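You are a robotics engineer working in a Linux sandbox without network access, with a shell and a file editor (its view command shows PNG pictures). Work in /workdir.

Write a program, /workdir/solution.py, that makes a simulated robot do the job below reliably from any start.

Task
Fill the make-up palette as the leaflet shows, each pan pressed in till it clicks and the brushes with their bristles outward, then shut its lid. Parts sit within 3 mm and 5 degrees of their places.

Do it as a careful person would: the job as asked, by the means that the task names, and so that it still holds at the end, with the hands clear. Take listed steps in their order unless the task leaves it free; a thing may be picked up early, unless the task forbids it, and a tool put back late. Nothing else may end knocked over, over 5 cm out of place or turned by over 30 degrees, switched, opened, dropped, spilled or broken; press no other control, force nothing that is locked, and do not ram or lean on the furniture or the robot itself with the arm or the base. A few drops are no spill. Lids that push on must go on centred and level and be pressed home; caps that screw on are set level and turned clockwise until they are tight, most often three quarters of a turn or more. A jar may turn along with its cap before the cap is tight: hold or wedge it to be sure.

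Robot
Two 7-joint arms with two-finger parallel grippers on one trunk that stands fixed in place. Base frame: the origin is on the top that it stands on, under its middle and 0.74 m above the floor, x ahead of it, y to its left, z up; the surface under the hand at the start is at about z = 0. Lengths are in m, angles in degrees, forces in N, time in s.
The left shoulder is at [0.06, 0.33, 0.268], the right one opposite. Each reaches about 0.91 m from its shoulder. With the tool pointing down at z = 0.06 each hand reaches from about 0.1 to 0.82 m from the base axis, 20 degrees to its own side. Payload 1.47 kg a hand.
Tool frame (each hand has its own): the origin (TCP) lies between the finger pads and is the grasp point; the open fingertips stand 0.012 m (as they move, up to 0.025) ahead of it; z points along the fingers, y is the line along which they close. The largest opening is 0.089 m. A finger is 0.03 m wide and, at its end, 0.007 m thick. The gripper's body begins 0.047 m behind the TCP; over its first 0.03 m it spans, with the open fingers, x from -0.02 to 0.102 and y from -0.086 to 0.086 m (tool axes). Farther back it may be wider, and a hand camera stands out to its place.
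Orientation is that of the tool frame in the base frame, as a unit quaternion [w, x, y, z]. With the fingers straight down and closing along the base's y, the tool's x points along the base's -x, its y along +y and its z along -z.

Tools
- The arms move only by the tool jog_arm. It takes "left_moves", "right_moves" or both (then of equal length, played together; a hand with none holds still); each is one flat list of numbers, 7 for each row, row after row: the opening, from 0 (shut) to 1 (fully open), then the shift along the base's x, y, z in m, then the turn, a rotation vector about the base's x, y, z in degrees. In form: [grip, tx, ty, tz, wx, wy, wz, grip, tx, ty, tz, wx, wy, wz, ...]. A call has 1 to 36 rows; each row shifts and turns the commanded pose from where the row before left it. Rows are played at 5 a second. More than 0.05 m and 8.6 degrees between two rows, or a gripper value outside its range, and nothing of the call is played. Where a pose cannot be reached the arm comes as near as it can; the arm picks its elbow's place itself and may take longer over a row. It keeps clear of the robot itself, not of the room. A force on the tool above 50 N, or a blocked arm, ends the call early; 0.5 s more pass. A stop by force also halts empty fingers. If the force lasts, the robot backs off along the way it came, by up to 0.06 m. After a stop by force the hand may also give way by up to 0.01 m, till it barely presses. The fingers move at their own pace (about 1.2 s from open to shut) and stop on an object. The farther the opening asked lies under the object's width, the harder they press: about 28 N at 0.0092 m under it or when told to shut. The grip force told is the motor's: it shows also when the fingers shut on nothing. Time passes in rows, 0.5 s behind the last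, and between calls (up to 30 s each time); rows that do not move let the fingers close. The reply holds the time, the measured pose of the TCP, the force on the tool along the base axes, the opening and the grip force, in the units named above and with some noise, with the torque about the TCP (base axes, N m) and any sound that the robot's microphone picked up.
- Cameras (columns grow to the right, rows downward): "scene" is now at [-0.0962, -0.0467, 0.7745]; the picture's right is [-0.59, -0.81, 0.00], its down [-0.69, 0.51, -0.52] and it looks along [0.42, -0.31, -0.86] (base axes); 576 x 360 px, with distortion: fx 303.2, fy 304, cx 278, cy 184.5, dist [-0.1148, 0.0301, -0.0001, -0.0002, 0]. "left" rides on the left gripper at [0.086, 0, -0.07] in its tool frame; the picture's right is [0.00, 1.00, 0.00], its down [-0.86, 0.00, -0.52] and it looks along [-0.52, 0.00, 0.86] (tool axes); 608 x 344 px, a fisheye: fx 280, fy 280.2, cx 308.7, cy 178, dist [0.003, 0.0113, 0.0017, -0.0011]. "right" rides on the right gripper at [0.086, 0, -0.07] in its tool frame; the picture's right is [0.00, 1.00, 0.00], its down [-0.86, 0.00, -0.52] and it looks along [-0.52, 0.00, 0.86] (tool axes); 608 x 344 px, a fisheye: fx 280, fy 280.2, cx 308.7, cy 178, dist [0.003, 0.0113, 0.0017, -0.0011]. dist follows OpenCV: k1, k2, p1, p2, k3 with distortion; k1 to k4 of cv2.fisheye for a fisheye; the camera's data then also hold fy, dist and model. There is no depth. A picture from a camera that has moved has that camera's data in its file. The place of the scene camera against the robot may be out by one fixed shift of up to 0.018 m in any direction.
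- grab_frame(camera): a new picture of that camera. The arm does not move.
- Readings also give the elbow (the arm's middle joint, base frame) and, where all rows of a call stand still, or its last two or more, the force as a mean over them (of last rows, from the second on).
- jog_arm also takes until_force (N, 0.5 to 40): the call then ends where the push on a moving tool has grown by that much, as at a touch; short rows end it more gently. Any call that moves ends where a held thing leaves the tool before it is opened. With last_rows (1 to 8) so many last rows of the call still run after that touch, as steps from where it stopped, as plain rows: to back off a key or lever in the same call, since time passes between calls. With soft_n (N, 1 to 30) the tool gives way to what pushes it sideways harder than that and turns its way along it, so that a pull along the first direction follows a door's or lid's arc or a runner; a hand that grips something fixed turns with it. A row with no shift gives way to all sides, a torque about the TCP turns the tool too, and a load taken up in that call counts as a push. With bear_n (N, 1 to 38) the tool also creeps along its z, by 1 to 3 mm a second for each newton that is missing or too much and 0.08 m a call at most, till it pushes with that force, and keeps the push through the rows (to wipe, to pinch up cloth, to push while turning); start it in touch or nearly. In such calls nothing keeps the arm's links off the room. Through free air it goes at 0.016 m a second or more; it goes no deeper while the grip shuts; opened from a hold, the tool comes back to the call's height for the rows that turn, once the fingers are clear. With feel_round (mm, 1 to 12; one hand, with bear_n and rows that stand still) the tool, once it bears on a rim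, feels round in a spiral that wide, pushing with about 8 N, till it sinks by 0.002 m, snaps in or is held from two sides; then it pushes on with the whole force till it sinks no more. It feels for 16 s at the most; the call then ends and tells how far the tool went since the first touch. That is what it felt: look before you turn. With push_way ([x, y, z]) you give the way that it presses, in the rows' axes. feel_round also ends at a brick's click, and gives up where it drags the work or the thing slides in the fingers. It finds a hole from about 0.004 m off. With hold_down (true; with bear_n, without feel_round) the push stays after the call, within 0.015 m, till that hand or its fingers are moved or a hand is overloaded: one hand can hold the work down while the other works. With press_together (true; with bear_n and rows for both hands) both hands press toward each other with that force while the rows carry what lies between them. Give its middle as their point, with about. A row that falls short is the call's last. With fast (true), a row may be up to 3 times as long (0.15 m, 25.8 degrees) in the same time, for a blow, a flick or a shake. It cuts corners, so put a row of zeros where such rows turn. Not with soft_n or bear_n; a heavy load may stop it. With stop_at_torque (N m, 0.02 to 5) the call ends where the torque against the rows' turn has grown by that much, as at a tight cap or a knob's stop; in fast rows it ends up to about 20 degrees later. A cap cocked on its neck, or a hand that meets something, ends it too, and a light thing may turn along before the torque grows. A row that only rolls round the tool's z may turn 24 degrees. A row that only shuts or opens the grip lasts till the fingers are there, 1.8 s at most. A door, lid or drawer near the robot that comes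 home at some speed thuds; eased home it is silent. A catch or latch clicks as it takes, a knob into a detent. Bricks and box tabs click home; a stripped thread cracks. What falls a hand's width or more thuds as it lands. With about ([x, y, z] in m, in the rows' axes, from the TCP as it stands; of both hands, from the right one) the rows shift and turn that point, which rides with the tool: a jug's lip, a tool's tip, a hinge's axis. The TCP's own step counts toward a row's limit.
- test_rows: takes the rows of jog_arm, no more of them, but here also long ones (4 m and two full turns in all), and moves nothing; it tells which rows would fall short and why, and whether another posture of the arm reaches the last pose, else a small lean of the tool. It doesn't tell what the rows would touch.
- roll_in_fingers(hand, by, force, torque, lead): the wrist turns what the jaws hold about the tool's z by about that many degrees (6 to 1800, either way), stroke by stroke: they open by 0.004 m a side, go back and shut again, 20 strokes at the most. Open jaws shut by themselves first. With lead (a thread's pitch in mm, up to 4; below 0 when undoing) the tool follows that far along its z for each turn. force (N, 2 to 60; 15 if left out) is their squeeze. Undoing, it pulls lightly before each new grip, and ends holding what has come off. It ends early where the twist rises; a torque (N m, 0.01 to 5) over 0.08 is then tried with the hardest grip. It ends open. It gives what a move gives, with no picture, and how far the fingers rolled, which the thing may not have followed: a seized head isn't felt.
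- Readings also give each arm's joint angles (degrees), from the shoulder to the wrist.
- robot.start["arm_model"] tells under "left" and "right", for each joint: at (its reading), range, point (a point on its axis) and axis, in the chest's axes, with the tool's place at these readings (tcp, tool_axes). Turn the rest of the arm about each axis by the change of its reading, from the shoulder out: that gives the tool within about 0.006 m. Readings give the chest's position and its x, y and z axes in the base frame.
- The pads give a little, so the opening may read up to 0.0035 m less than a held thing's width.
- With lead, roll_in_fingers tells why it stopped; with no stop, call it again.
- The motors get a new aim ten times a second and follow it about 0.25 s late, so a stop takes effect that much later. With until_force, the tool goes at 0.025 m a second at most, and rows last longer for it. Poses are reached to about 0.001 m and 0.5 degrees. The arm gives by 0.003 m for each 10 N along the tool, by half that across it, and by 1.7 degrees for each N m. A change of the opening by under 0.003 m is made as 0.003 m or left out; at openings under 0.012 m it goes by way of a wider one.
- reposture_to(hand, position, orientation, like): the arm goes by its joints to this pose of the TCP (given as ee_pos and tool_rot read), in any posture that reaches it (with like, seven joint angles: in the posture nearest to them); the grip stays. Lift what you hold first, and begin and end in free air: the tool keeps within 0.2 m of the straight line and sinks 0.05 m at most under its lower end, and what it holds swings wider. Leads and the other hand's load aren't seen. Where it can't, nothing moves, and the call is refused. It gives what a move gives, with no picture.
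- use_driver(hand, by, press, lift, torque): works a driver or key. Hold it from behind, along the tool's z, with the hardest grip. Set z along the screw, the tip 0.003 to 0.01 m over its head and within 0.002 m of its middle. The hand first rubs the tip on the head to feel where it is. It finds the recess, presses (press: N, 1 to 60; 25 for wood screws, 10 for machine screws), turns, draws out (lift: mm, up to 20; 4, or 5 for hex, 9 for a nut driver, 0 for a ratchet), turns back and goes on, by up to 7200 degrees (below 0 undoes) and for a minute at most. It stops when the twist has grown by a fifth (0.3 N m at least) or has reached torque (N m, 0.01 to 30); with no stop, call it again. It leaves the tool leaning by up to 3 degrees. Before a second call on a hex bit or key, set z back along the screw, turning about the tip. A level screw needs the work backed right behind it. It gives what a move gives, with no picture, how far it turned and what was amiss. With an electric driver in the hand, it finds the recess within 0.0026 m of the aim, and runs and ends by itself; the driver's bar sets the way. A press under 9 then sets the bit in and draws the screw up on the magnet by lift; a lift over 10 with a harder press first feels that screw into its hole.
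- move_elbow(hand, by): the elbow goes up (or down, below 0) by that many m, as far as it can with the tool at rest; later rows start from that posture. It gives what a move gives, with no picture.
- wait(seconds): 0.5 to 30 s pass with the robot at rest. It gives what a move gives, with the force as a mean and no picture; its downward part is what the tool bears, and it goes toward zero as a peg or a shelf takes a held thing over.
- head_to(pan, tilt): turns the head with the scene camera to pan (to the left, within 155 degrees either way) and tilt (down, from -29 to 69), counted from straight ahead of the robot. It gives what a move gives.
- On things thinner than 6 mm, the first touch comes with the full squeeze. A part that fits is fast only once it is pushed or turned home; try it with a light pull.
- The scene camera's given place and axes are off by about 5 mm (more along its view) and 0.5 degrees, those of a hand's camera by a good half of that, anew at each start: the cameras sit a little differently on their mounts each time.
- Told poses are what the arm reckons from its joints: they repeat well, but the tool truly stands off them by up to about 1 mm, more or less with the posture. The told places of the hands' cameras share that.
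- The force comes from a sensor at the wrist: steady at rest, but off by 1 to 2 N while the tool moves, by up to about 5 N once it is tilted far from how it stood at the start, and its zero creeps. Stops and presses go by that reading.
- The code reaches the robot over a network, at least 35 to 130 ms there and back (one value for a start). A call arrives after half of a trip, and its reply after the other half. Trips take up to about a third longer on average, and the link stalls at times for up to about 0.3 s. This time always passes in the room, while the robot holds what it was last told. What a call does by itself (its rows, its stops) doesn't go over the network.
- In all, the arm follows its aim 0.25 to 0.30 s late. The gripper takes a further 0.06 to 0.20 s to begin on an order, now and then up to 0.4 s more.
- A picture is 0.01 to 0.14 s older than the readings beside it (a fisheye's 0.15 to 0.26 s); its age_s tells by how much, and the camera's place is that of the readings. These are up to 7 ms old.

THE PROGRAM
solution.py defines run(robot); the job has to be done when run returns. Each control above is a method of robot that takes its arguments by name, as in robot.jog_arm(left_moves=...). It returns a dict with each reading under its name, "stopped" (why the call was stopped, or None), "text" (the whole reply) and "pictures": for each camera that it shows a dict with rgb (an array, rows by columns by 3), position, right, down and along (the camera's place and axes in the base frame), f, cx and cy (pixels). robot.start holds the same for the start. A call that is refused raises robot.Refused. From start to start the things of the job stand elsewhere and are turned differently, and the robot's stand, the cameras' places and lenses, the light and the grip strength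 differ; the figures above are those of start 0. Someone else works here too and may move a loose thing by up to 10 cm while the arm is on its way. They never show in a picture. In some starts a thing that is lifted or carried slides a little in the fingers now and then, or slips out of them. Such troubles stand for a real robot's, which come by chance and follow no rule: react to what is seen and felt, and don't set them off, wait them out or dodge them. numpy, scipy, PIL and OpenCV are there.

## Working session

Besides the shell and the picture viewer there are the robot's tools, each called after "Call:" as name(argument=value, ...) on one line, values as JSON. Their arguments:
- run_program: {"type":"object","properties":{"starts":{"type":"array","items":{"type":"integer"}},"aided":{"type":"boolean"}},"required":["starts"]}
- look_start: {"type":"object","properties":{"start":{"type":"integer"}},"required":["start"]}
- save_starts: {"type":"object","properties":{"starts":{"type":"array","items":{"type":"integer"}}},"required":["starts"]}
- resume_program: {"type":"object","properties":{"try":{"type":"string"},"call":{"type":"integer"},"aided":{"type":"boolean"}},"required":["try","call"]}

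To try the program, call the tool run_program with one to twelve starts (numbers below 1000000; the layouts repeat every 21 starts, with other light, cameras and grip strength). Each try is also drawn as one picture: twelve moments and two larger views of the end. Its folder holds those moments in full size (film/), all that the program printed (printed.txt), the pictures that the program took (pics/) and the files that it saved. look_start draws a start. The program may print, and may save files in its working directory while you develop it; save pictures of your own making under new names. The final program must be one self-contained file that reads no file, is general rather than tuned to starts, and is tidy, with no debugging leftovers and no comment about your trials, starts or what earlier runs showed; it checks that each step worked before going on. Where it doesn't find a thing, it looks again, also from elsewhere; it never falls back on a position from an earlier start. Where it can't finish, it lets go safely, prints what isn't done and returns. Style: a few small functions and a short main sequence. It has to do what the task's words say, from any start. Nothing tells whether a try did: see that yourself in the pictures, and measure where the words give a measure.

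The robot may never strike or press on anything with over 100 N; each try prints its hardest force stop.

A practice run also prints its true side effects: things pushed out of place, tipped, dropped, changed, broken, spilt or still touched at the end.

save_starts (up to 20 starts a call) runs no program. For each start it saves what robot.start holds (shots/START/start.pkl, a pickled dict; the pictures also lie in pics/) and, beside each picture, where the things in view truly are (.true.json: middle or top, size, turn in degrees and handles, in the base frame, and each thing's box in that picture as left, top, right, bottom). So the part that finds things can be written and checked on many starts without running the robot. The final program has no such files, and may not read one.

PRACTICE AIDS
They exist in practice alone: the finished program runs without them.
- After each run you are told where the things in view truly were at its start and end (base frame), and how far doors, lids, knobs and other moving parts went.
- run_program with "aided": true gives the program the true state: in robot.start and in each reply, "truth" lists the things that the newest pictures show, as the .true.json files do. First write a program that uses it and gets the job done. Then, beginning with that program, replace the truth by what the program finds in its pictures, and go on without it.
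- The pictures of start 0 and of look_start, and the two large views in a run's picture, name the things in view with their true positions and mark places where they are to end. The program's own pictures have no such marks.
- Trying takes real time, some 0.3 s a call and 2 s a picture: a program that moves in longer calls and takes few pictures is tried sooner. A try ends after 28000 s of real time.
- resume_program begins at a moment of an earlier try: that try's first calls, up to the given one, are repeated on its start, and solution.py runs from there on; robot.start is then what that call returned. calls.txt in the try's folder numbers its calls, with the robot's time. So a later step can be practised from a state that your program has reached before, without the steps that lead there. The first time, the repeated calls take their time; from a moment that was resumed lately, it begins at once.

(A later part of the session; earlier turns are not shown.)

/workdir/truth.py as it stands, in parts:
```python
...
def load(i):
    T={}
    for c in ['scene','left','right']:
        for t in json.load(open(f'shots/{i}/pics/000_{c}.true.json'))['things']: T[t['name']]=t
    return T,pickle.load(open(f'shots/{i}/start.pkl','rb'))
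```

```bash
cd /workdir && cat src/c_world.py src/d_arm.py
```

```text
# ---------------------------------------------------------------- the work

PALETTE_SIZE = np.array([.244, .136, .013])
HINGE = np.array([0, .07, .013])
LID_LENGTH, LID_DEPTH, LID_OPEN = .138, .012, np.radians(140)
SEAT = .008
SIZES = {'square': np.array([.03, .03, .012]), 'round': np.array([.042, .042, .012]),
         'brush': np.array([.1, .01, .01])}
BACK_ROW = ('champagne', 'gilt', 'copper', 'cocoa', 'plum', 'petal')
FRONT_ROW = ('frost', 'slate', 'moss', 'lagoon', 'navy', 'poppy')
COLUMNS = (-.0986, -.063, -.0274, .0082, .0438, .0916)
# The leaflet, in its order: each part's shape, place and turn in the palette's frame (y toward the hinge).
LEAFLET = {name: ('round' if name == row[-1] else 'square', (x, y), 0.0)
           for row, y in ((BACK_ROW, .04), (FRONT_ROW, -.04)) for name, x in zip(row, COLUMNS)}
LEAFLET.update({'pink brush': ('brush', (-.0575, 0), np.pi), 'white brush': ('brush', (.0575, 0), 0.0)})


@dataclass
class Thing:
    """Something that lies flat: the middle of its underside and its turn (a brush: toward its bristles)."""
    name: str
    shape: str
    foot: np.ndarray
    yaw: float

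    @property
    def size(self):
        return SIZES.get(self.shape, PALETTE_SIZE)

    def at(self, offset):
        return self.foot + np.asarray(offset) @ rot_z(self.yaw).T

    def box(self):
        return self.at(self.size[2] / 2 * Z), rot_z(self.yaw), self.size / 2


def place_of(name, palette):
    shape, (x, y), yaw = LEAFLET[name]
    return Thing(name, shape, palette.at((x, y, SEAT)), palette.yaw + yaw)


def lid_frame(palette, angle):
    """The hinge's middle and the lid's axes: along the hinge, from the free edge to it, and outward."""
    return palette.at(HINGE), rot_z(palette.yaw) @ rot(-angle * X)


def box_distance(points, box):
    centre, axes, half = box
    over = abs((points - centre) @ axes) - half
    return np.linalg.norm(np.maximum(over, 0), axis=-1) + np.minimum(over.max(-1), 0)


GRID_CORNER, GRID_STEP, GRID_SHAPE = np.array([-.2, -1.0, 0]), .01, (105, 180, 45)


class World:
    """What the arms have to keep clear of."""

    def __init__(self):
        self.wall = -np.inf
        self.field = None
        self.palette = None
        self.lid = LID_OPEN
        self.parts = {}
        self.posture = {}

    def set_heights(self, heights):
        levels = np.arange(GRID_SHAPE[2]) * GRID_STEP
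        self.field = (ndimage.distance_transform_edt(levels >= heights[..., None]) - .5) * GRID_STEP

    def boxes(self, skip):
        boxes = {name: part.box() for name, part in self.parts.items()}
        if self.palette:
            hinge, axes = lid_frame(self.palette, self.lid)
            half = np.array([PALETTE_SIZE[0], LID_LENGTH, LID_DEPTH]) / 2
            boxes.update(palette=self.palette.box(), lid=(hinge + axes @ (half * (0, -1, 1)), axes, half))
        return [box for name, box in boxes.items() if name not in skip]

    def room(self, centres, radii, skip):
        """Clearance of spheres from the wall, the table, the surroundings and the work."""
        cells = np.moveaxis((centres - GRID_CORNER) / GRID_STEP, -1, 0)
        around = np.maximum(ndimage.map_coordinates(self.field, cells, order=1, mode='nearest'),
                            centres[..., 2] - .3)
        work = np.full(centres.shape[:-1], .05) + radii
        low = centres[..., 2] - radii < .2
        for box in self.boxes(skip):
            work[low] = np.minimum(work[low], box_distance(centres[low], box))
        gaps = (centres[..., 1] - self.wall - .008, centres[..., 2], around, work)
        return np.stack([(gap - radii).min(-1) for gap in gaps], -1)

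    def clearance(self, hand, Q, gripper, skip=()):
        """Spare distance (posture, kind of obstacle) beyond a margin that grows with the thickness of the link."""
        centres, radii, links = body_spheres(hand, Q, gripper)
        padded = radii + np.minimum(.25 * radii, .012)
        other = HANDS[hand == 'left']
        idle, idle_radii, _ = body_spheres(other, self.posture[other], hand_spheres(MAX_OPENING))
        fixed = np.vstack([np.c_[idle[0], idle_radii], MAST_SPHERES])
        moving = links >= 2
        robot = (cdist(centres[:, moving].reshape(-1, 3), fixed[:, :3]) - fixed[:, 3]).min(1)
        robot = (robot.reshape(len(centres), -1) - padded[moving]).min(1)
        for outer, inner in ((links >= 6, links <= 2), (links == 7, (links == 3) | (links == 4))):
            apart = np.linalg.norm(centres[:, outer, None] - centres[:, None, inner], axis=-1)
            robot = np.minimum(robot, (apart - padded[outer, None] - radii[inner]).min((1, 2)))
        return np.c_[self.room(centres[:, moving], padded[moving], skip), robot]

    def hand_fits(self, poses, gripper, skip):
        centres = np.array([p + gripper[:, :3] @ R.T for p, R in poses])
        return self.room(centres, gripper[:, 3] * 1.25, skip).min() >= 0

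    def reach(self, hand, poses, gripper, skip=()):
        """The cost and first posture of the best way to jog the TCP through poses, or None."""
        if not self.hand_fits(poses, gripper, skip):
            return None
        Q = postures(hand, *poses[-1])
        if not len(Q):
            return None
        cost = (.15 * abs(Q - self.posture[hand]) @ JOINT_WEIGHT + .3 * abs(Q[:, 2]) + .3 * abs(Q[:, 4])
                + 4 * np.maximum(.3 - Q[:, 3], 0) + 2 * np.maximum(abs(Q) - 2.7, 0).sum(1)
                + 2 * np.maximum(abs(Q[:, [1, 2, 4]]) - 1.5, 0).sum(1) + .3 * (abs(Q[:, 1]) < .07))
        order = np.argsort(cost)
        for batch in np.array_split(order, len(order) // 24 + 1):
            batch = batch[self.clearance(hand, Q[batch], gripper, skip).min(1) >= 0]
            if not len(batch):
                continue
            track = follow(hand, Q[batch], poses[::-1])
            spare = self.clearance(hand, track.reshape(-1, 7), gripper, skip).reshape(len(poses), -1, 5).min(0)
            smooth = abs(np.diff(track, axis=0, prepend=track[:1])).max((0, 2)) < .25
            fine = (spare.min(1) >= 0) & within_range(track).all(0) & smooth
            if fine.any():
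                total = cost[batch] + 25 * np.maximum(.03 - spare[:, [0, 2, 4]], 0).sum(1)
                best = np.argmin(np.where(fine, total, np.inf))
                return total[best], track[-1, best]
        return None

    def route(self, hand, goal, gripper, skip=()):
        """Postures between which the joints can go straight to the goal, from a lazily checked road map."""
        start, random = self.posture[hand], np.random.default_rng(0)
        needed = np.minimum(self.clearance(hand, np.array([start, goal]), gripper, skip).min(0) - .003, .012)

        def free(Q):
            return (self.clearance(hand, Q, gripper, skip) >= needed).all(1) & within_range(Q * .98)

        nodes = [start, goal]
        for q in (start, goal):
            p, R = tool_pose(hand, q)
            nodes += list(follow(hand, q[None], [(p + up * Z, R) for up in np.arange(.03, .25, .03)])[1::2, 0])
        nodes, checked = np.array(nodes), {}
        for spread in (0, .15, .3, .5, .7, 1, 1):
            if spread:
                extra = start + random.random((120, 1)) * (goal - start) + random.normal(0, spread, (120, 7))
                nodes = np.vstack([nodes, extra[free(extra)][:40]])
            length = cdist(nodes * JOINT_WEIGHT, nodes * JOINT_WEIGHT) + .15
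            for (i, j), is_free in checked.items():
                length[i, j] = length[j, i] = length[i, j] * is_free
            for _ in range(120):
                previous = dijkstra(length, indices=1, return_predecessors=True)[1]
                path = [0]
                while path[-1] > 1 or len(path) == 1:
                    path.append(previous[path[-1]])
                if path[-1] < 0:
                    break
                for i, j in zip(path, path[1:]):
                    if (i, j) not in checked:
                        checked[i, j] = all(free(Q).all() for Q in between(nodes[i], nodes[j]))
                    if not checked[i, j]:
                        length[i, j] = length[j, i] = 0
                        break
                else:
                    return nodes[path]
        raise Failed(f'no free way for the {hand} arm')


def between(a, b):
    """Postures on the straight way from a to b: a coarse batch, then the rest."""
    count = int(abs(b - a) @ (.6, .6, .4, .5, .25, .25, .1) / .02) + 8
    Q = np.linspace(a, b, count)
    return Q[3::6], Q


# ---------------------------------------------------------------- moving

PARK = {'left': np.radians([60, -20, 0, 75, 0, 95, 0]), 'right': np.radians([0, -20, 0, 140, 0, 90, 0])}


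def hops(hand, a, b):
    """Cut a straight joint move into pieces in which the tool stays near a straight line."""
    for count in itertools.count(int(abs(b - a)[:6].max() / 1.4) + 1):
        tcp = link_frames(hand, np.linspace(a, b, 8 * count + 1))[0][:, 7]
        pieces = [tcp[i:i + 9] for i in range(0, 8 * count, 8)]
        if all(np.linalg.norm(p - np.linspace(p[0], p[-1], 9), axis=1).max() < .12
               and min(p[0, 2], p[-1, 2]) - p[:, 2].min() < .025 for p in pieces):
            return np.linspace(a, b, count + 1)[1:]


class Arms:
    """Both arms: one works while the other stays parked."""

    def __init__(self, robot, world):
        self.robot, self.world, self.reading = robot, world, {}
        self.opening = {hand: MAX_OPENING for hand in HANDS}
        self.load = 0.0
        self.note(robot.start)

    def note(self, reply):
        self.reading = reply
        for hand in HANDS:
            angles = JOINT_SIGN[hand] * np.array(reply[hand + '_joint angles']) + JOINT_ZERO
            self.world.posture[hand] = np.radians(angles)
        return reply

    def pose(self, hand):
        w, *xyz = self.reading[hand + '_tool_rot']
        return np.array(self.reading[hand + '_ee_pos']), Rotation.from_quat([*xyz, w]).as_matrix()

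    def width(self, hand):
        return self.reading[hand + '_width']

    def jog(self, hand, poses=(), opening=None, step=.04, **stops):
        """Move the TCP straight through poses; with none, only the fingers move."""
        if opening is not None:
            self.opening[hand] = opening
        moves = [] if poses else [np.zeros(6)]
        for (p0, R0), (p1, R1) in itertools.pairwise([self.pose(hand), *poses]):
            turn = Rotation.from_matrix(R1 @ R0.T).as_rotvec(degrees=True)
            count = int(max(np.linalg.norm(p1 - p0) / step, np.linalg.norm(turn) / 8)) + 1
            moves += [np.r_[p1 - p0, turn] / count] * count
        rows = [float(value) for move in moves for value in (self.opening[hand] / MAX_OPENING, *move)]
        return self.note(self.robot.jog_arm(**{hand + '_moves': rows}, **stops))

    def hop(self, hand, q, pose):
        x, y, z, w = Rotation.from_matrix(pose[1]).as_quat()
        like = (np.degrees(q) - JOINT_ZERO) * JOINT_SIGN[hand]
        try:
            reply = self.note(self.robot.reposture_to(hand=hand, position=pose[0].tolist(),
                                                      orientation=[w, x, y, z], like=like.tolist()))
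        except self.robot.Refused as refusal:
            raise Failed(f'the {hand} arm refused a move: {refusal}')
        if reply['stopped']:
            raise Failed(reply['stopped'])
        origins = link_frames(hand, [q, self.world.posture[hand]])[0]
        return abs(origins[0] - origins[1]).max() < .04 and abs(self.world.posture[hand] - q).max() < .6

    def travel(self, hand, goal, skip=()):
        """Go by the joints to a posture, around everything known; plan anew where the arm strays."""
        for _ in range(3):
            path = self.world.route(hand, goal, hand_spheres(self.width(hand), self.load), skip)
            if all(self.hop(hand, q, tool_pose(hand, q)) for a, b in zip(path, path[1:]) for q in hops(hand, a, b)):
                return
        raise Failed(f'the {hand} arm did not keep to its way')

    def park(self, hand):
        if abs(self.world.posture[hand] - PARK[hand])[:6].max() > .15:
            self.travel(hand, np.r_[PARK[hand][:6], self.world.posture[hand][6]])

    def picture(self, camera):
        return self.robot.grab_frame(camera=camera)['pictures'][camera]
```

```bash
cd /workdir && cat dev_util.py fake.py truth.py dump.py
```

```text
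import pickle, time
def save(name, arms, camera):
    r = arms.robot.grab_frame(camera=camera); p = r['pictures'][camera]
    pickle.dump((p, {k: v for k, v in arms.reading.items() if k not in ('pictures', 'truth', 'arm_model')}, r.get('truth')), open(name + '.pkl', 'wb'))
    for t in r.get('truth') or []: TRUTH[t['name']] = t
    return p
TRUTH = {}
def extra(r):
    return {k: v for k, v in r.items() if not k.startswith(('left_', 'right_', 'chest', 'head', 'text', 'truth', 'pictures', 'clock', 'right joints', 'left joints')) and v is not None}
def brief(r, h):
    return f"t={r['clock']} p={r[h+'_ee_pos']} F={r[h+'_force']} w={r[h+'_width']} {extra(r)}"
CAM = np.array([.086, 0, -.07])
def view(arms, hand, target, dist, yaws, leans=(15, 0, 30)):
    w = arms.world; best = None
    for lean in leans:
        for yaw in yaws:
            R = tool_axes(np.radians(yaw), np.radians(lean))
            p = np.array(target) - dist * (R @ np.array([-np.sin(.36), 0, np.cos(.36)])) - R @ CAM
            r = w.reach(hand, [(p, R)], hand_spheres(arms.width(hand)))
            if r and (best is None or r[0] < best[0]): best = r
        if best: break
    if best is None: print('no view', hand, target, yaws); return False
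    arms.travel(hand, best[1]); return True
def begin(robot, pre=False):
    w = World(); a = Arms(robot, w)
    H = np.full(GRID_SHAPE[:2], .12); H[52:] = .27; w.set_heights(H)
    for t in robot.start.get('truth') or []: TRUTH[t['name']] = t
    for k, (pan, tilt) in enumerate(((0, 69), (-50, 62), (45, 55))):
        if pre or 'header card' not in TRUTH:
            a.note(robot.head_to(pan=pan, tilt=tilt)); save('pre%d' % k, a, 'scene')
    w.wall = TRUTH['header card']['centre'][1] - .86 if 'header card' in TRUTH else -.485
    for h in HANDS:
        a.travel(h, w.posture[h] + np.radians([0, 0, 0, 18, 0, 18, 0])); a.park(h)
    return w, a
LOG = []
def log(*a):
    with open('log.txt', 'a') as f: print(*a, file=f)
def deg(q): return np.round(np.degrees(q)).astype(int).tolist()
_hop = Arms.hop
def hop(self, hand, q, pose):
    q0 = self.world.posture[hand].copy(); t0 = self.reading['clock']; res = 'exc'
    try:
        res = _hop(self, hand, q, pose); return res
    except Failed as e:
        res = str(e); raise
    finally:
        q1 = self.world.posture[hand]; LOG.append((hand, q0, q, q1.copy(), res, dict(self.world.posture), self.width(hand)))
        log('hop', hand, deg(q), np.round(pose[0], 3), 'dev', deg(q1 - q), 'T %.1f' % (self.reading['clock'] - t0), res, {k: v for k, v in extra(self.reading).items() if 'so far' not in k})
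Arms.hop = hop
def truth_world(w):
    H = np.zeros(GRID_SHAPE[:2]); gx, gy = np.meshgrid(*[GRID_CORNER[k] + np.arange(GRID_SHAPE[k]) * GRID_STEP for k in (0, 1)], indexing='ij')
    for n, t in TRUTH.items():
        if 'size' not in t: continue
        yaw = np.radians(t.get('yaw', 0)); foot = np.array([*t['centre'][:2], t['foot_top_z'][0]]); k = n.split()[0]
        if n == 'make-up palette': w.palette = Thing('palette', 'palette', foot, yaw)
        elif n.endswith('eye brush'): w.parts[k + ' brush'] = Thing(k + ' brush', 'brush', foot, yaw)
        elif k in LEAFLET and n.endswith(' pan'): w.parts[k] = Thing(k, LEAFLET[k][0], foot, yaw)
        else:
            u = (gx - foot[0]) * np.cos(yaw) + (gy - foot[1]) * np.sin(yaw); v = -(gx - foot[0]) * np.sin(yaw) + (gy - foot[1]) * np.cos(yaw)
            top = t['foot_top_z'][1]
            if 'leaflet' in n and WEDGE: top = np.minimum(top, .02 + (t['size'][1] / 2 - abs(v)) * 2.75)
            H = np.maximum(H, top * ((abs(u) < t['size'][0] / 2 + .005) & (abs(v) < t['size'][1] / 2 + .005)))
    hy = w.wall + .86
    H = np.maximum(H, .04 * ((abs(gx - .31) < .105) & (abs(gy - hy) < .1)))
    H[gx > .83] = .4
    w.set_heights(H); return H
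WEDGE = True
"""Kinematic stand-in for the robot, for offline planning tests."""
import numpy as np, pickle
from scipy.spatial.transform import Rotation
class Fake:
    class Refused(Exception): pass
    def __init__(s, L, start):
        s.L=L; s.start=start; s.r={k:v for k,v in start.items() if k!='pictures'}; s.n=0; s.dist=0
        s.q={h:np.radians(L.JOINT_SIGN[h]*np.array(start[h+'_joint angles'])+L.JOINT_ZERO) for h in L.HANDS}
    def reply(s,h):
        p,R=s.L.tool_pose(h,s.q[h]); x,y,z,w=Rotation.from_matrix(R).as_quat(); s.n+=1
        s.r=dict(s.r); s.r.update({h+'_joint angles':list((np.degrees(s.q[h])-s.L.JOINT_ZERO)*s.L.JOINT_SIGN[h]),h+'_ee_pos':list(p),h+'_tool_rot':[w,x,y,z]}); return s.r
    def reposture_to(s,hand,position,orientation,like):
        q=np.radians(s.L.JOINT_SIGN[hand]*np.array(like)+s.L.JOINT_ZERO); s.dist+=abs(q-s.q[hand]).max(); s.q[hand]=q; return s.reply(hand)
    def jog_arm(s,**k):
        h='left' if 'left_moves' in k else 'right'; rows=np.reshape(k[h+'_moves'],(-1,7)); p,R=s.L.tool_pose(h,s.q[h])
        poses=[]
        for r in rows: p=p+r[1:4]; R=s.L.rot(np.radians(r[4:]))@R; poses.append((p,R))
        s.q[h]=s.L.follow(h,s.q[h][None],poses)[-1,0]; s.r[h+'_width']=rows[-1,0]*.089; return s.reply(h)
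import json,pickle,numpy as np
def load(i):
    T={}
    for c in ['scene','left','right']:
        for t in json.load(open(f'shots/{i}/pics/000_{c}.true.json'))['things']: T[t['name']]=t
    return T,pickle.load(open(f'shots/{i}/start.pkl','rb'))
import sys,pickle,cv2,numpy as np
# dump.py out cols scale pkl...
out,cols,sc=sys.argv[1],int(sys.argv[2]),float(sys.argv[3]); ims=[]
for f in sys.argv[4:]:
    im=np.ascontiguousarray(pickle.load(open(f,'rb'))[0]['rgb'][...,::-1]); im=cv2.copyMakeBorder(im,0,360-im.shape[0],0,608-im.shape[1],0)
    im=cv2.resize(im,None,fx=sc,fy=sc,interpolation=cv2.INTER_CUBIC if sc>1 else cv2.INTER_AREA)
    cv2.putText(im,f[5:-4],(4,14),0,.5,(0,255,255),1); ims.append(im)
while len(ims)%cols: ims.append(np.zeros_like(ims[0]))
cv2.imwrite(out,np.vstack([np.hstack(ims[k:k+cols]) for k in range(0,len(ims),cols)]))
```

```bash
cd /workdir && ls data/0 | tr '\n' ' ' && python3 dump.py pics/m.png 3 1 data/0/scene0.pkl data/0/scene1.pkl data/0/scene2.pkl data/0/left0.pkl data/0/left1.pkl data/0/left2.pkl data/0/right0.pkl data/0/right1.pkl data/0/right2.pkl && cat lay.py && python3 -c "
import pickle
T=pickle.load(open('data/0/truth.pkl','rb'))
for k,v in T.items(): print(k,{a:b for a,b in v.items() if a not in ('name','box')})
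"
```

```text
cal_left0.pkl cal_left1.pkl cal_left2.pkl cal_left3.pkl cal_right0.pkl cal_right1.pkl cal_right2.pkl cal_right3.pkl calls.txt film film.png left0.pkl left1.pkl left2.pkl log.txt part_left_gilt.pkl part_left_plum.pkl part_left_slate.pkl part_right_champagne.pkl part_right_copper.pkl part_right_lagoon.pkl pics pre0.pkl pre1.pkl pre2.pkl printed.txt right0.pkl right1.pkl right2.pkl scene0.pkl scene1.pkl scene2.pkl solution.py truth.pkl import sys; sys.path.insert(0,'/workdir')
from truth import *
import cv2
ims=[]
S=520
for i in range(20):
    T,d=load(i)
    im=np.full((400,600,3),255,np.uint8)
    P=lambda x,y:(int(220-y*S*0.9),int(370-x*S*0.9))
    def rect(c,s,yaw,col,fill=-1):
        a=np.radians(yaw);u=np.array([np.cos(a),np.sin(a)]);v=np.array([-u[1],u[0]])
        pts=[np.array(c[:2])+u*s[0]/2*p+v*s[1]/2*q for p,q in[(1,1),(1,-1),(-1,-1),(-1,1)]]
        cv2.fillPoly(im,[np.array([P(*p) for p in pts])],col)
        return u,v
    for y in(0.33,-0.33): cv2.circle(im,P(0.06,y),int(0.063*S*.9),(150,150,150),-1)
    cv2.circle(im,P(0,0),int(0.05*S*.9),(90,90,90),-1)
    for n,t in T.items():
        if 'lid' in n or 'size' not in t: continue
        u,v=rect(t['centre'],t['size'],t.get('yaw',0),(0,0,0) if 'pal' in n else (0,0,255) if 'blush' in n else (200,100,0))
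        if 'pal' in n:
            c=np.array(t['centre'][:2]);cv2.line(im,P(*(c+v*.19+u*.12)),P(*(c+v*.19-u*.12)),(0,200,0),2)
        else: cv2.putText(im,n[:4],P(t['centre'][0]+.02,t['centre'][1]),0,.4,(0,0,0))
    cv2.putText(im,str(i),(5,105),0,1,(0,0,0));cv2.rectangle(im,(0,80),(599,399),(0,0,0))
    ims.append(im[80:])
cv2.imwrite('/workdir/pics/lay.png',np.vstack([np.hstack(ims[k*4:k*4+4]) for k in range(5)]))
make-up palette {'centre': [0.279, -0.269, 0.007], 'size': [0.244, 0.136, 0.013], 'yaw': -84.0, 'tilt': 0, 'foot_top_z': [0.0, 0.013]}
pink eye brush {'centre': [0.391, -0.011, 0.005], 'size': [0.1, 0.01, 0.01], 'yaw': -121.0, 'tilt': 0, 'foot_top_z': [0.0, 0.01]}
white eye brush {'centre': [0.328, -0.606, 0.005], 'size': [0.1, 0.01, 0.01], 'yaw': 36.0, 'tilt': 0, 'foot_top_z': [0.0, 0.01]}
champagne eye shadow pan {'centre': [0.342, -0.495, 0.006], 'size': [0.03, 0.03, 0.012], 'yaw': 13.0, 'tilt': 0, 'foot_top_z': [0.0, 0.012]}
gilt eye shadow pan {'centre': [0.041, -0.136, 0.006], 'size': [0.03, 0.03, 0.012], 'yaw': -178.0, 'tilt': 0, 'foot_top_z': [0.0, 0.012]}
copper eye shadow pan {'centre': [0.161, -0.374, 0.006], 'size': [0.03, 0.03, 0.012], 'yaw': -166.0, 'tilt': 0, 'foot_top_z': [0.0, 0.012]}
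cocoa eye shadow pan {'centre': [0.168, 0.064, 0.006], 'size': [0.03, 0.03, 0.012], 'yaw': 139.0, 'tilt': 0, 'foot_top_z': [0.0, 0.012]}
plum eye shadow pan {'centre': [0.283, 0.048, 0.006], 'size': [0.03, 0.03, 0.012], 'yaw': 149.0, 'tilt': 0, 'foot_top_z': [0.0, 0.012]}
frost eye shadow pan {'centre': [0.05, -0.451, 0.006], 'size': [0.03, 0.03, 0.012], 'yaw': -108.0, 'tilt': 0, 'foot_top_z': [0.0, 0.012]}
slate eye shadow pan {'centre': [0.389, -0.102, 0.006], 'size': [0.03, 0.03, 0.012], 'yaw': 6.0, 'tilt': 0, 'foot_top_z': [0.0, 0.012]}
moss eye shadow pan {'centre': [0.41, -0.532, 0.006], 'size': [0.03, 0.03, 0.012], 'yaw': -177.0, 'tilt': 0, 'foot_top_z': [0.0, 0.012]}
lagoon eye shadow pan {'centre': [0.22, -0.524, 0.006], 'size': [0.03, 0.03, 0.012], 'yaw': 28.0, 'tilt': 0, 'foot_top_z': [0.0, 0.012]}
navy eye shadow pan {'centre': [0.11, -0.191, 0.006], 'size': [0.03, 0.03, 0.012], 'yaw': 138.0, 'tilt': 0, 'foot_top_z': [0.0, 0.012]}
petal blush pan {'centre': [0.141, -0.597, 0.006], 'size': [0.042, 0.042, 0.012], 'yaw': -133.0, 'tilt': 0, 'foot_top_z': [0.0, 0.012]}
poppy blush pan {'centre': [0.144, -0.003, 0.006], 'size': [0.042, 0.042, 0.012], 'yaw': -153.0, 'tilt': 0, 'foot_top_z': [0.0, 0.012]}
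header card {'centre': [0.401, 0.175, 0.104], 'size': [0.17, 0.003, 0.2], 'yaw': -90.0, 'tilt': 1, 'foot_top_z': [0.004, 0.204]}
cocoa tester lipstick {'centre': [0.377, 0.656, 0.043], 'size': [0.021, 0.021, 0.075], 'yaw': -90.0, 'tilt': 0, 'foot_top_z': [0.005, 0.08]}
make-up palette lid {'centre': [0.408, -0.256, 0.052], 'handles': [[0.463, -0.251, 0.099]], 'moves': 'turns', 'axis': [-0.1, 0.99, 0.0], 'pivot': [0.348, -0.262, 0.013], 'now': 140.0, 'shut_open': [0.0, 140.0]}
stepped side panel {'centre': [0.294, 0.135, 0.058], 'size': [0.006, 0.1, 0.084], 'yaw': -90.0, 'tilt': 0, 'foot_top_z': [0.016, 0.1]}
```

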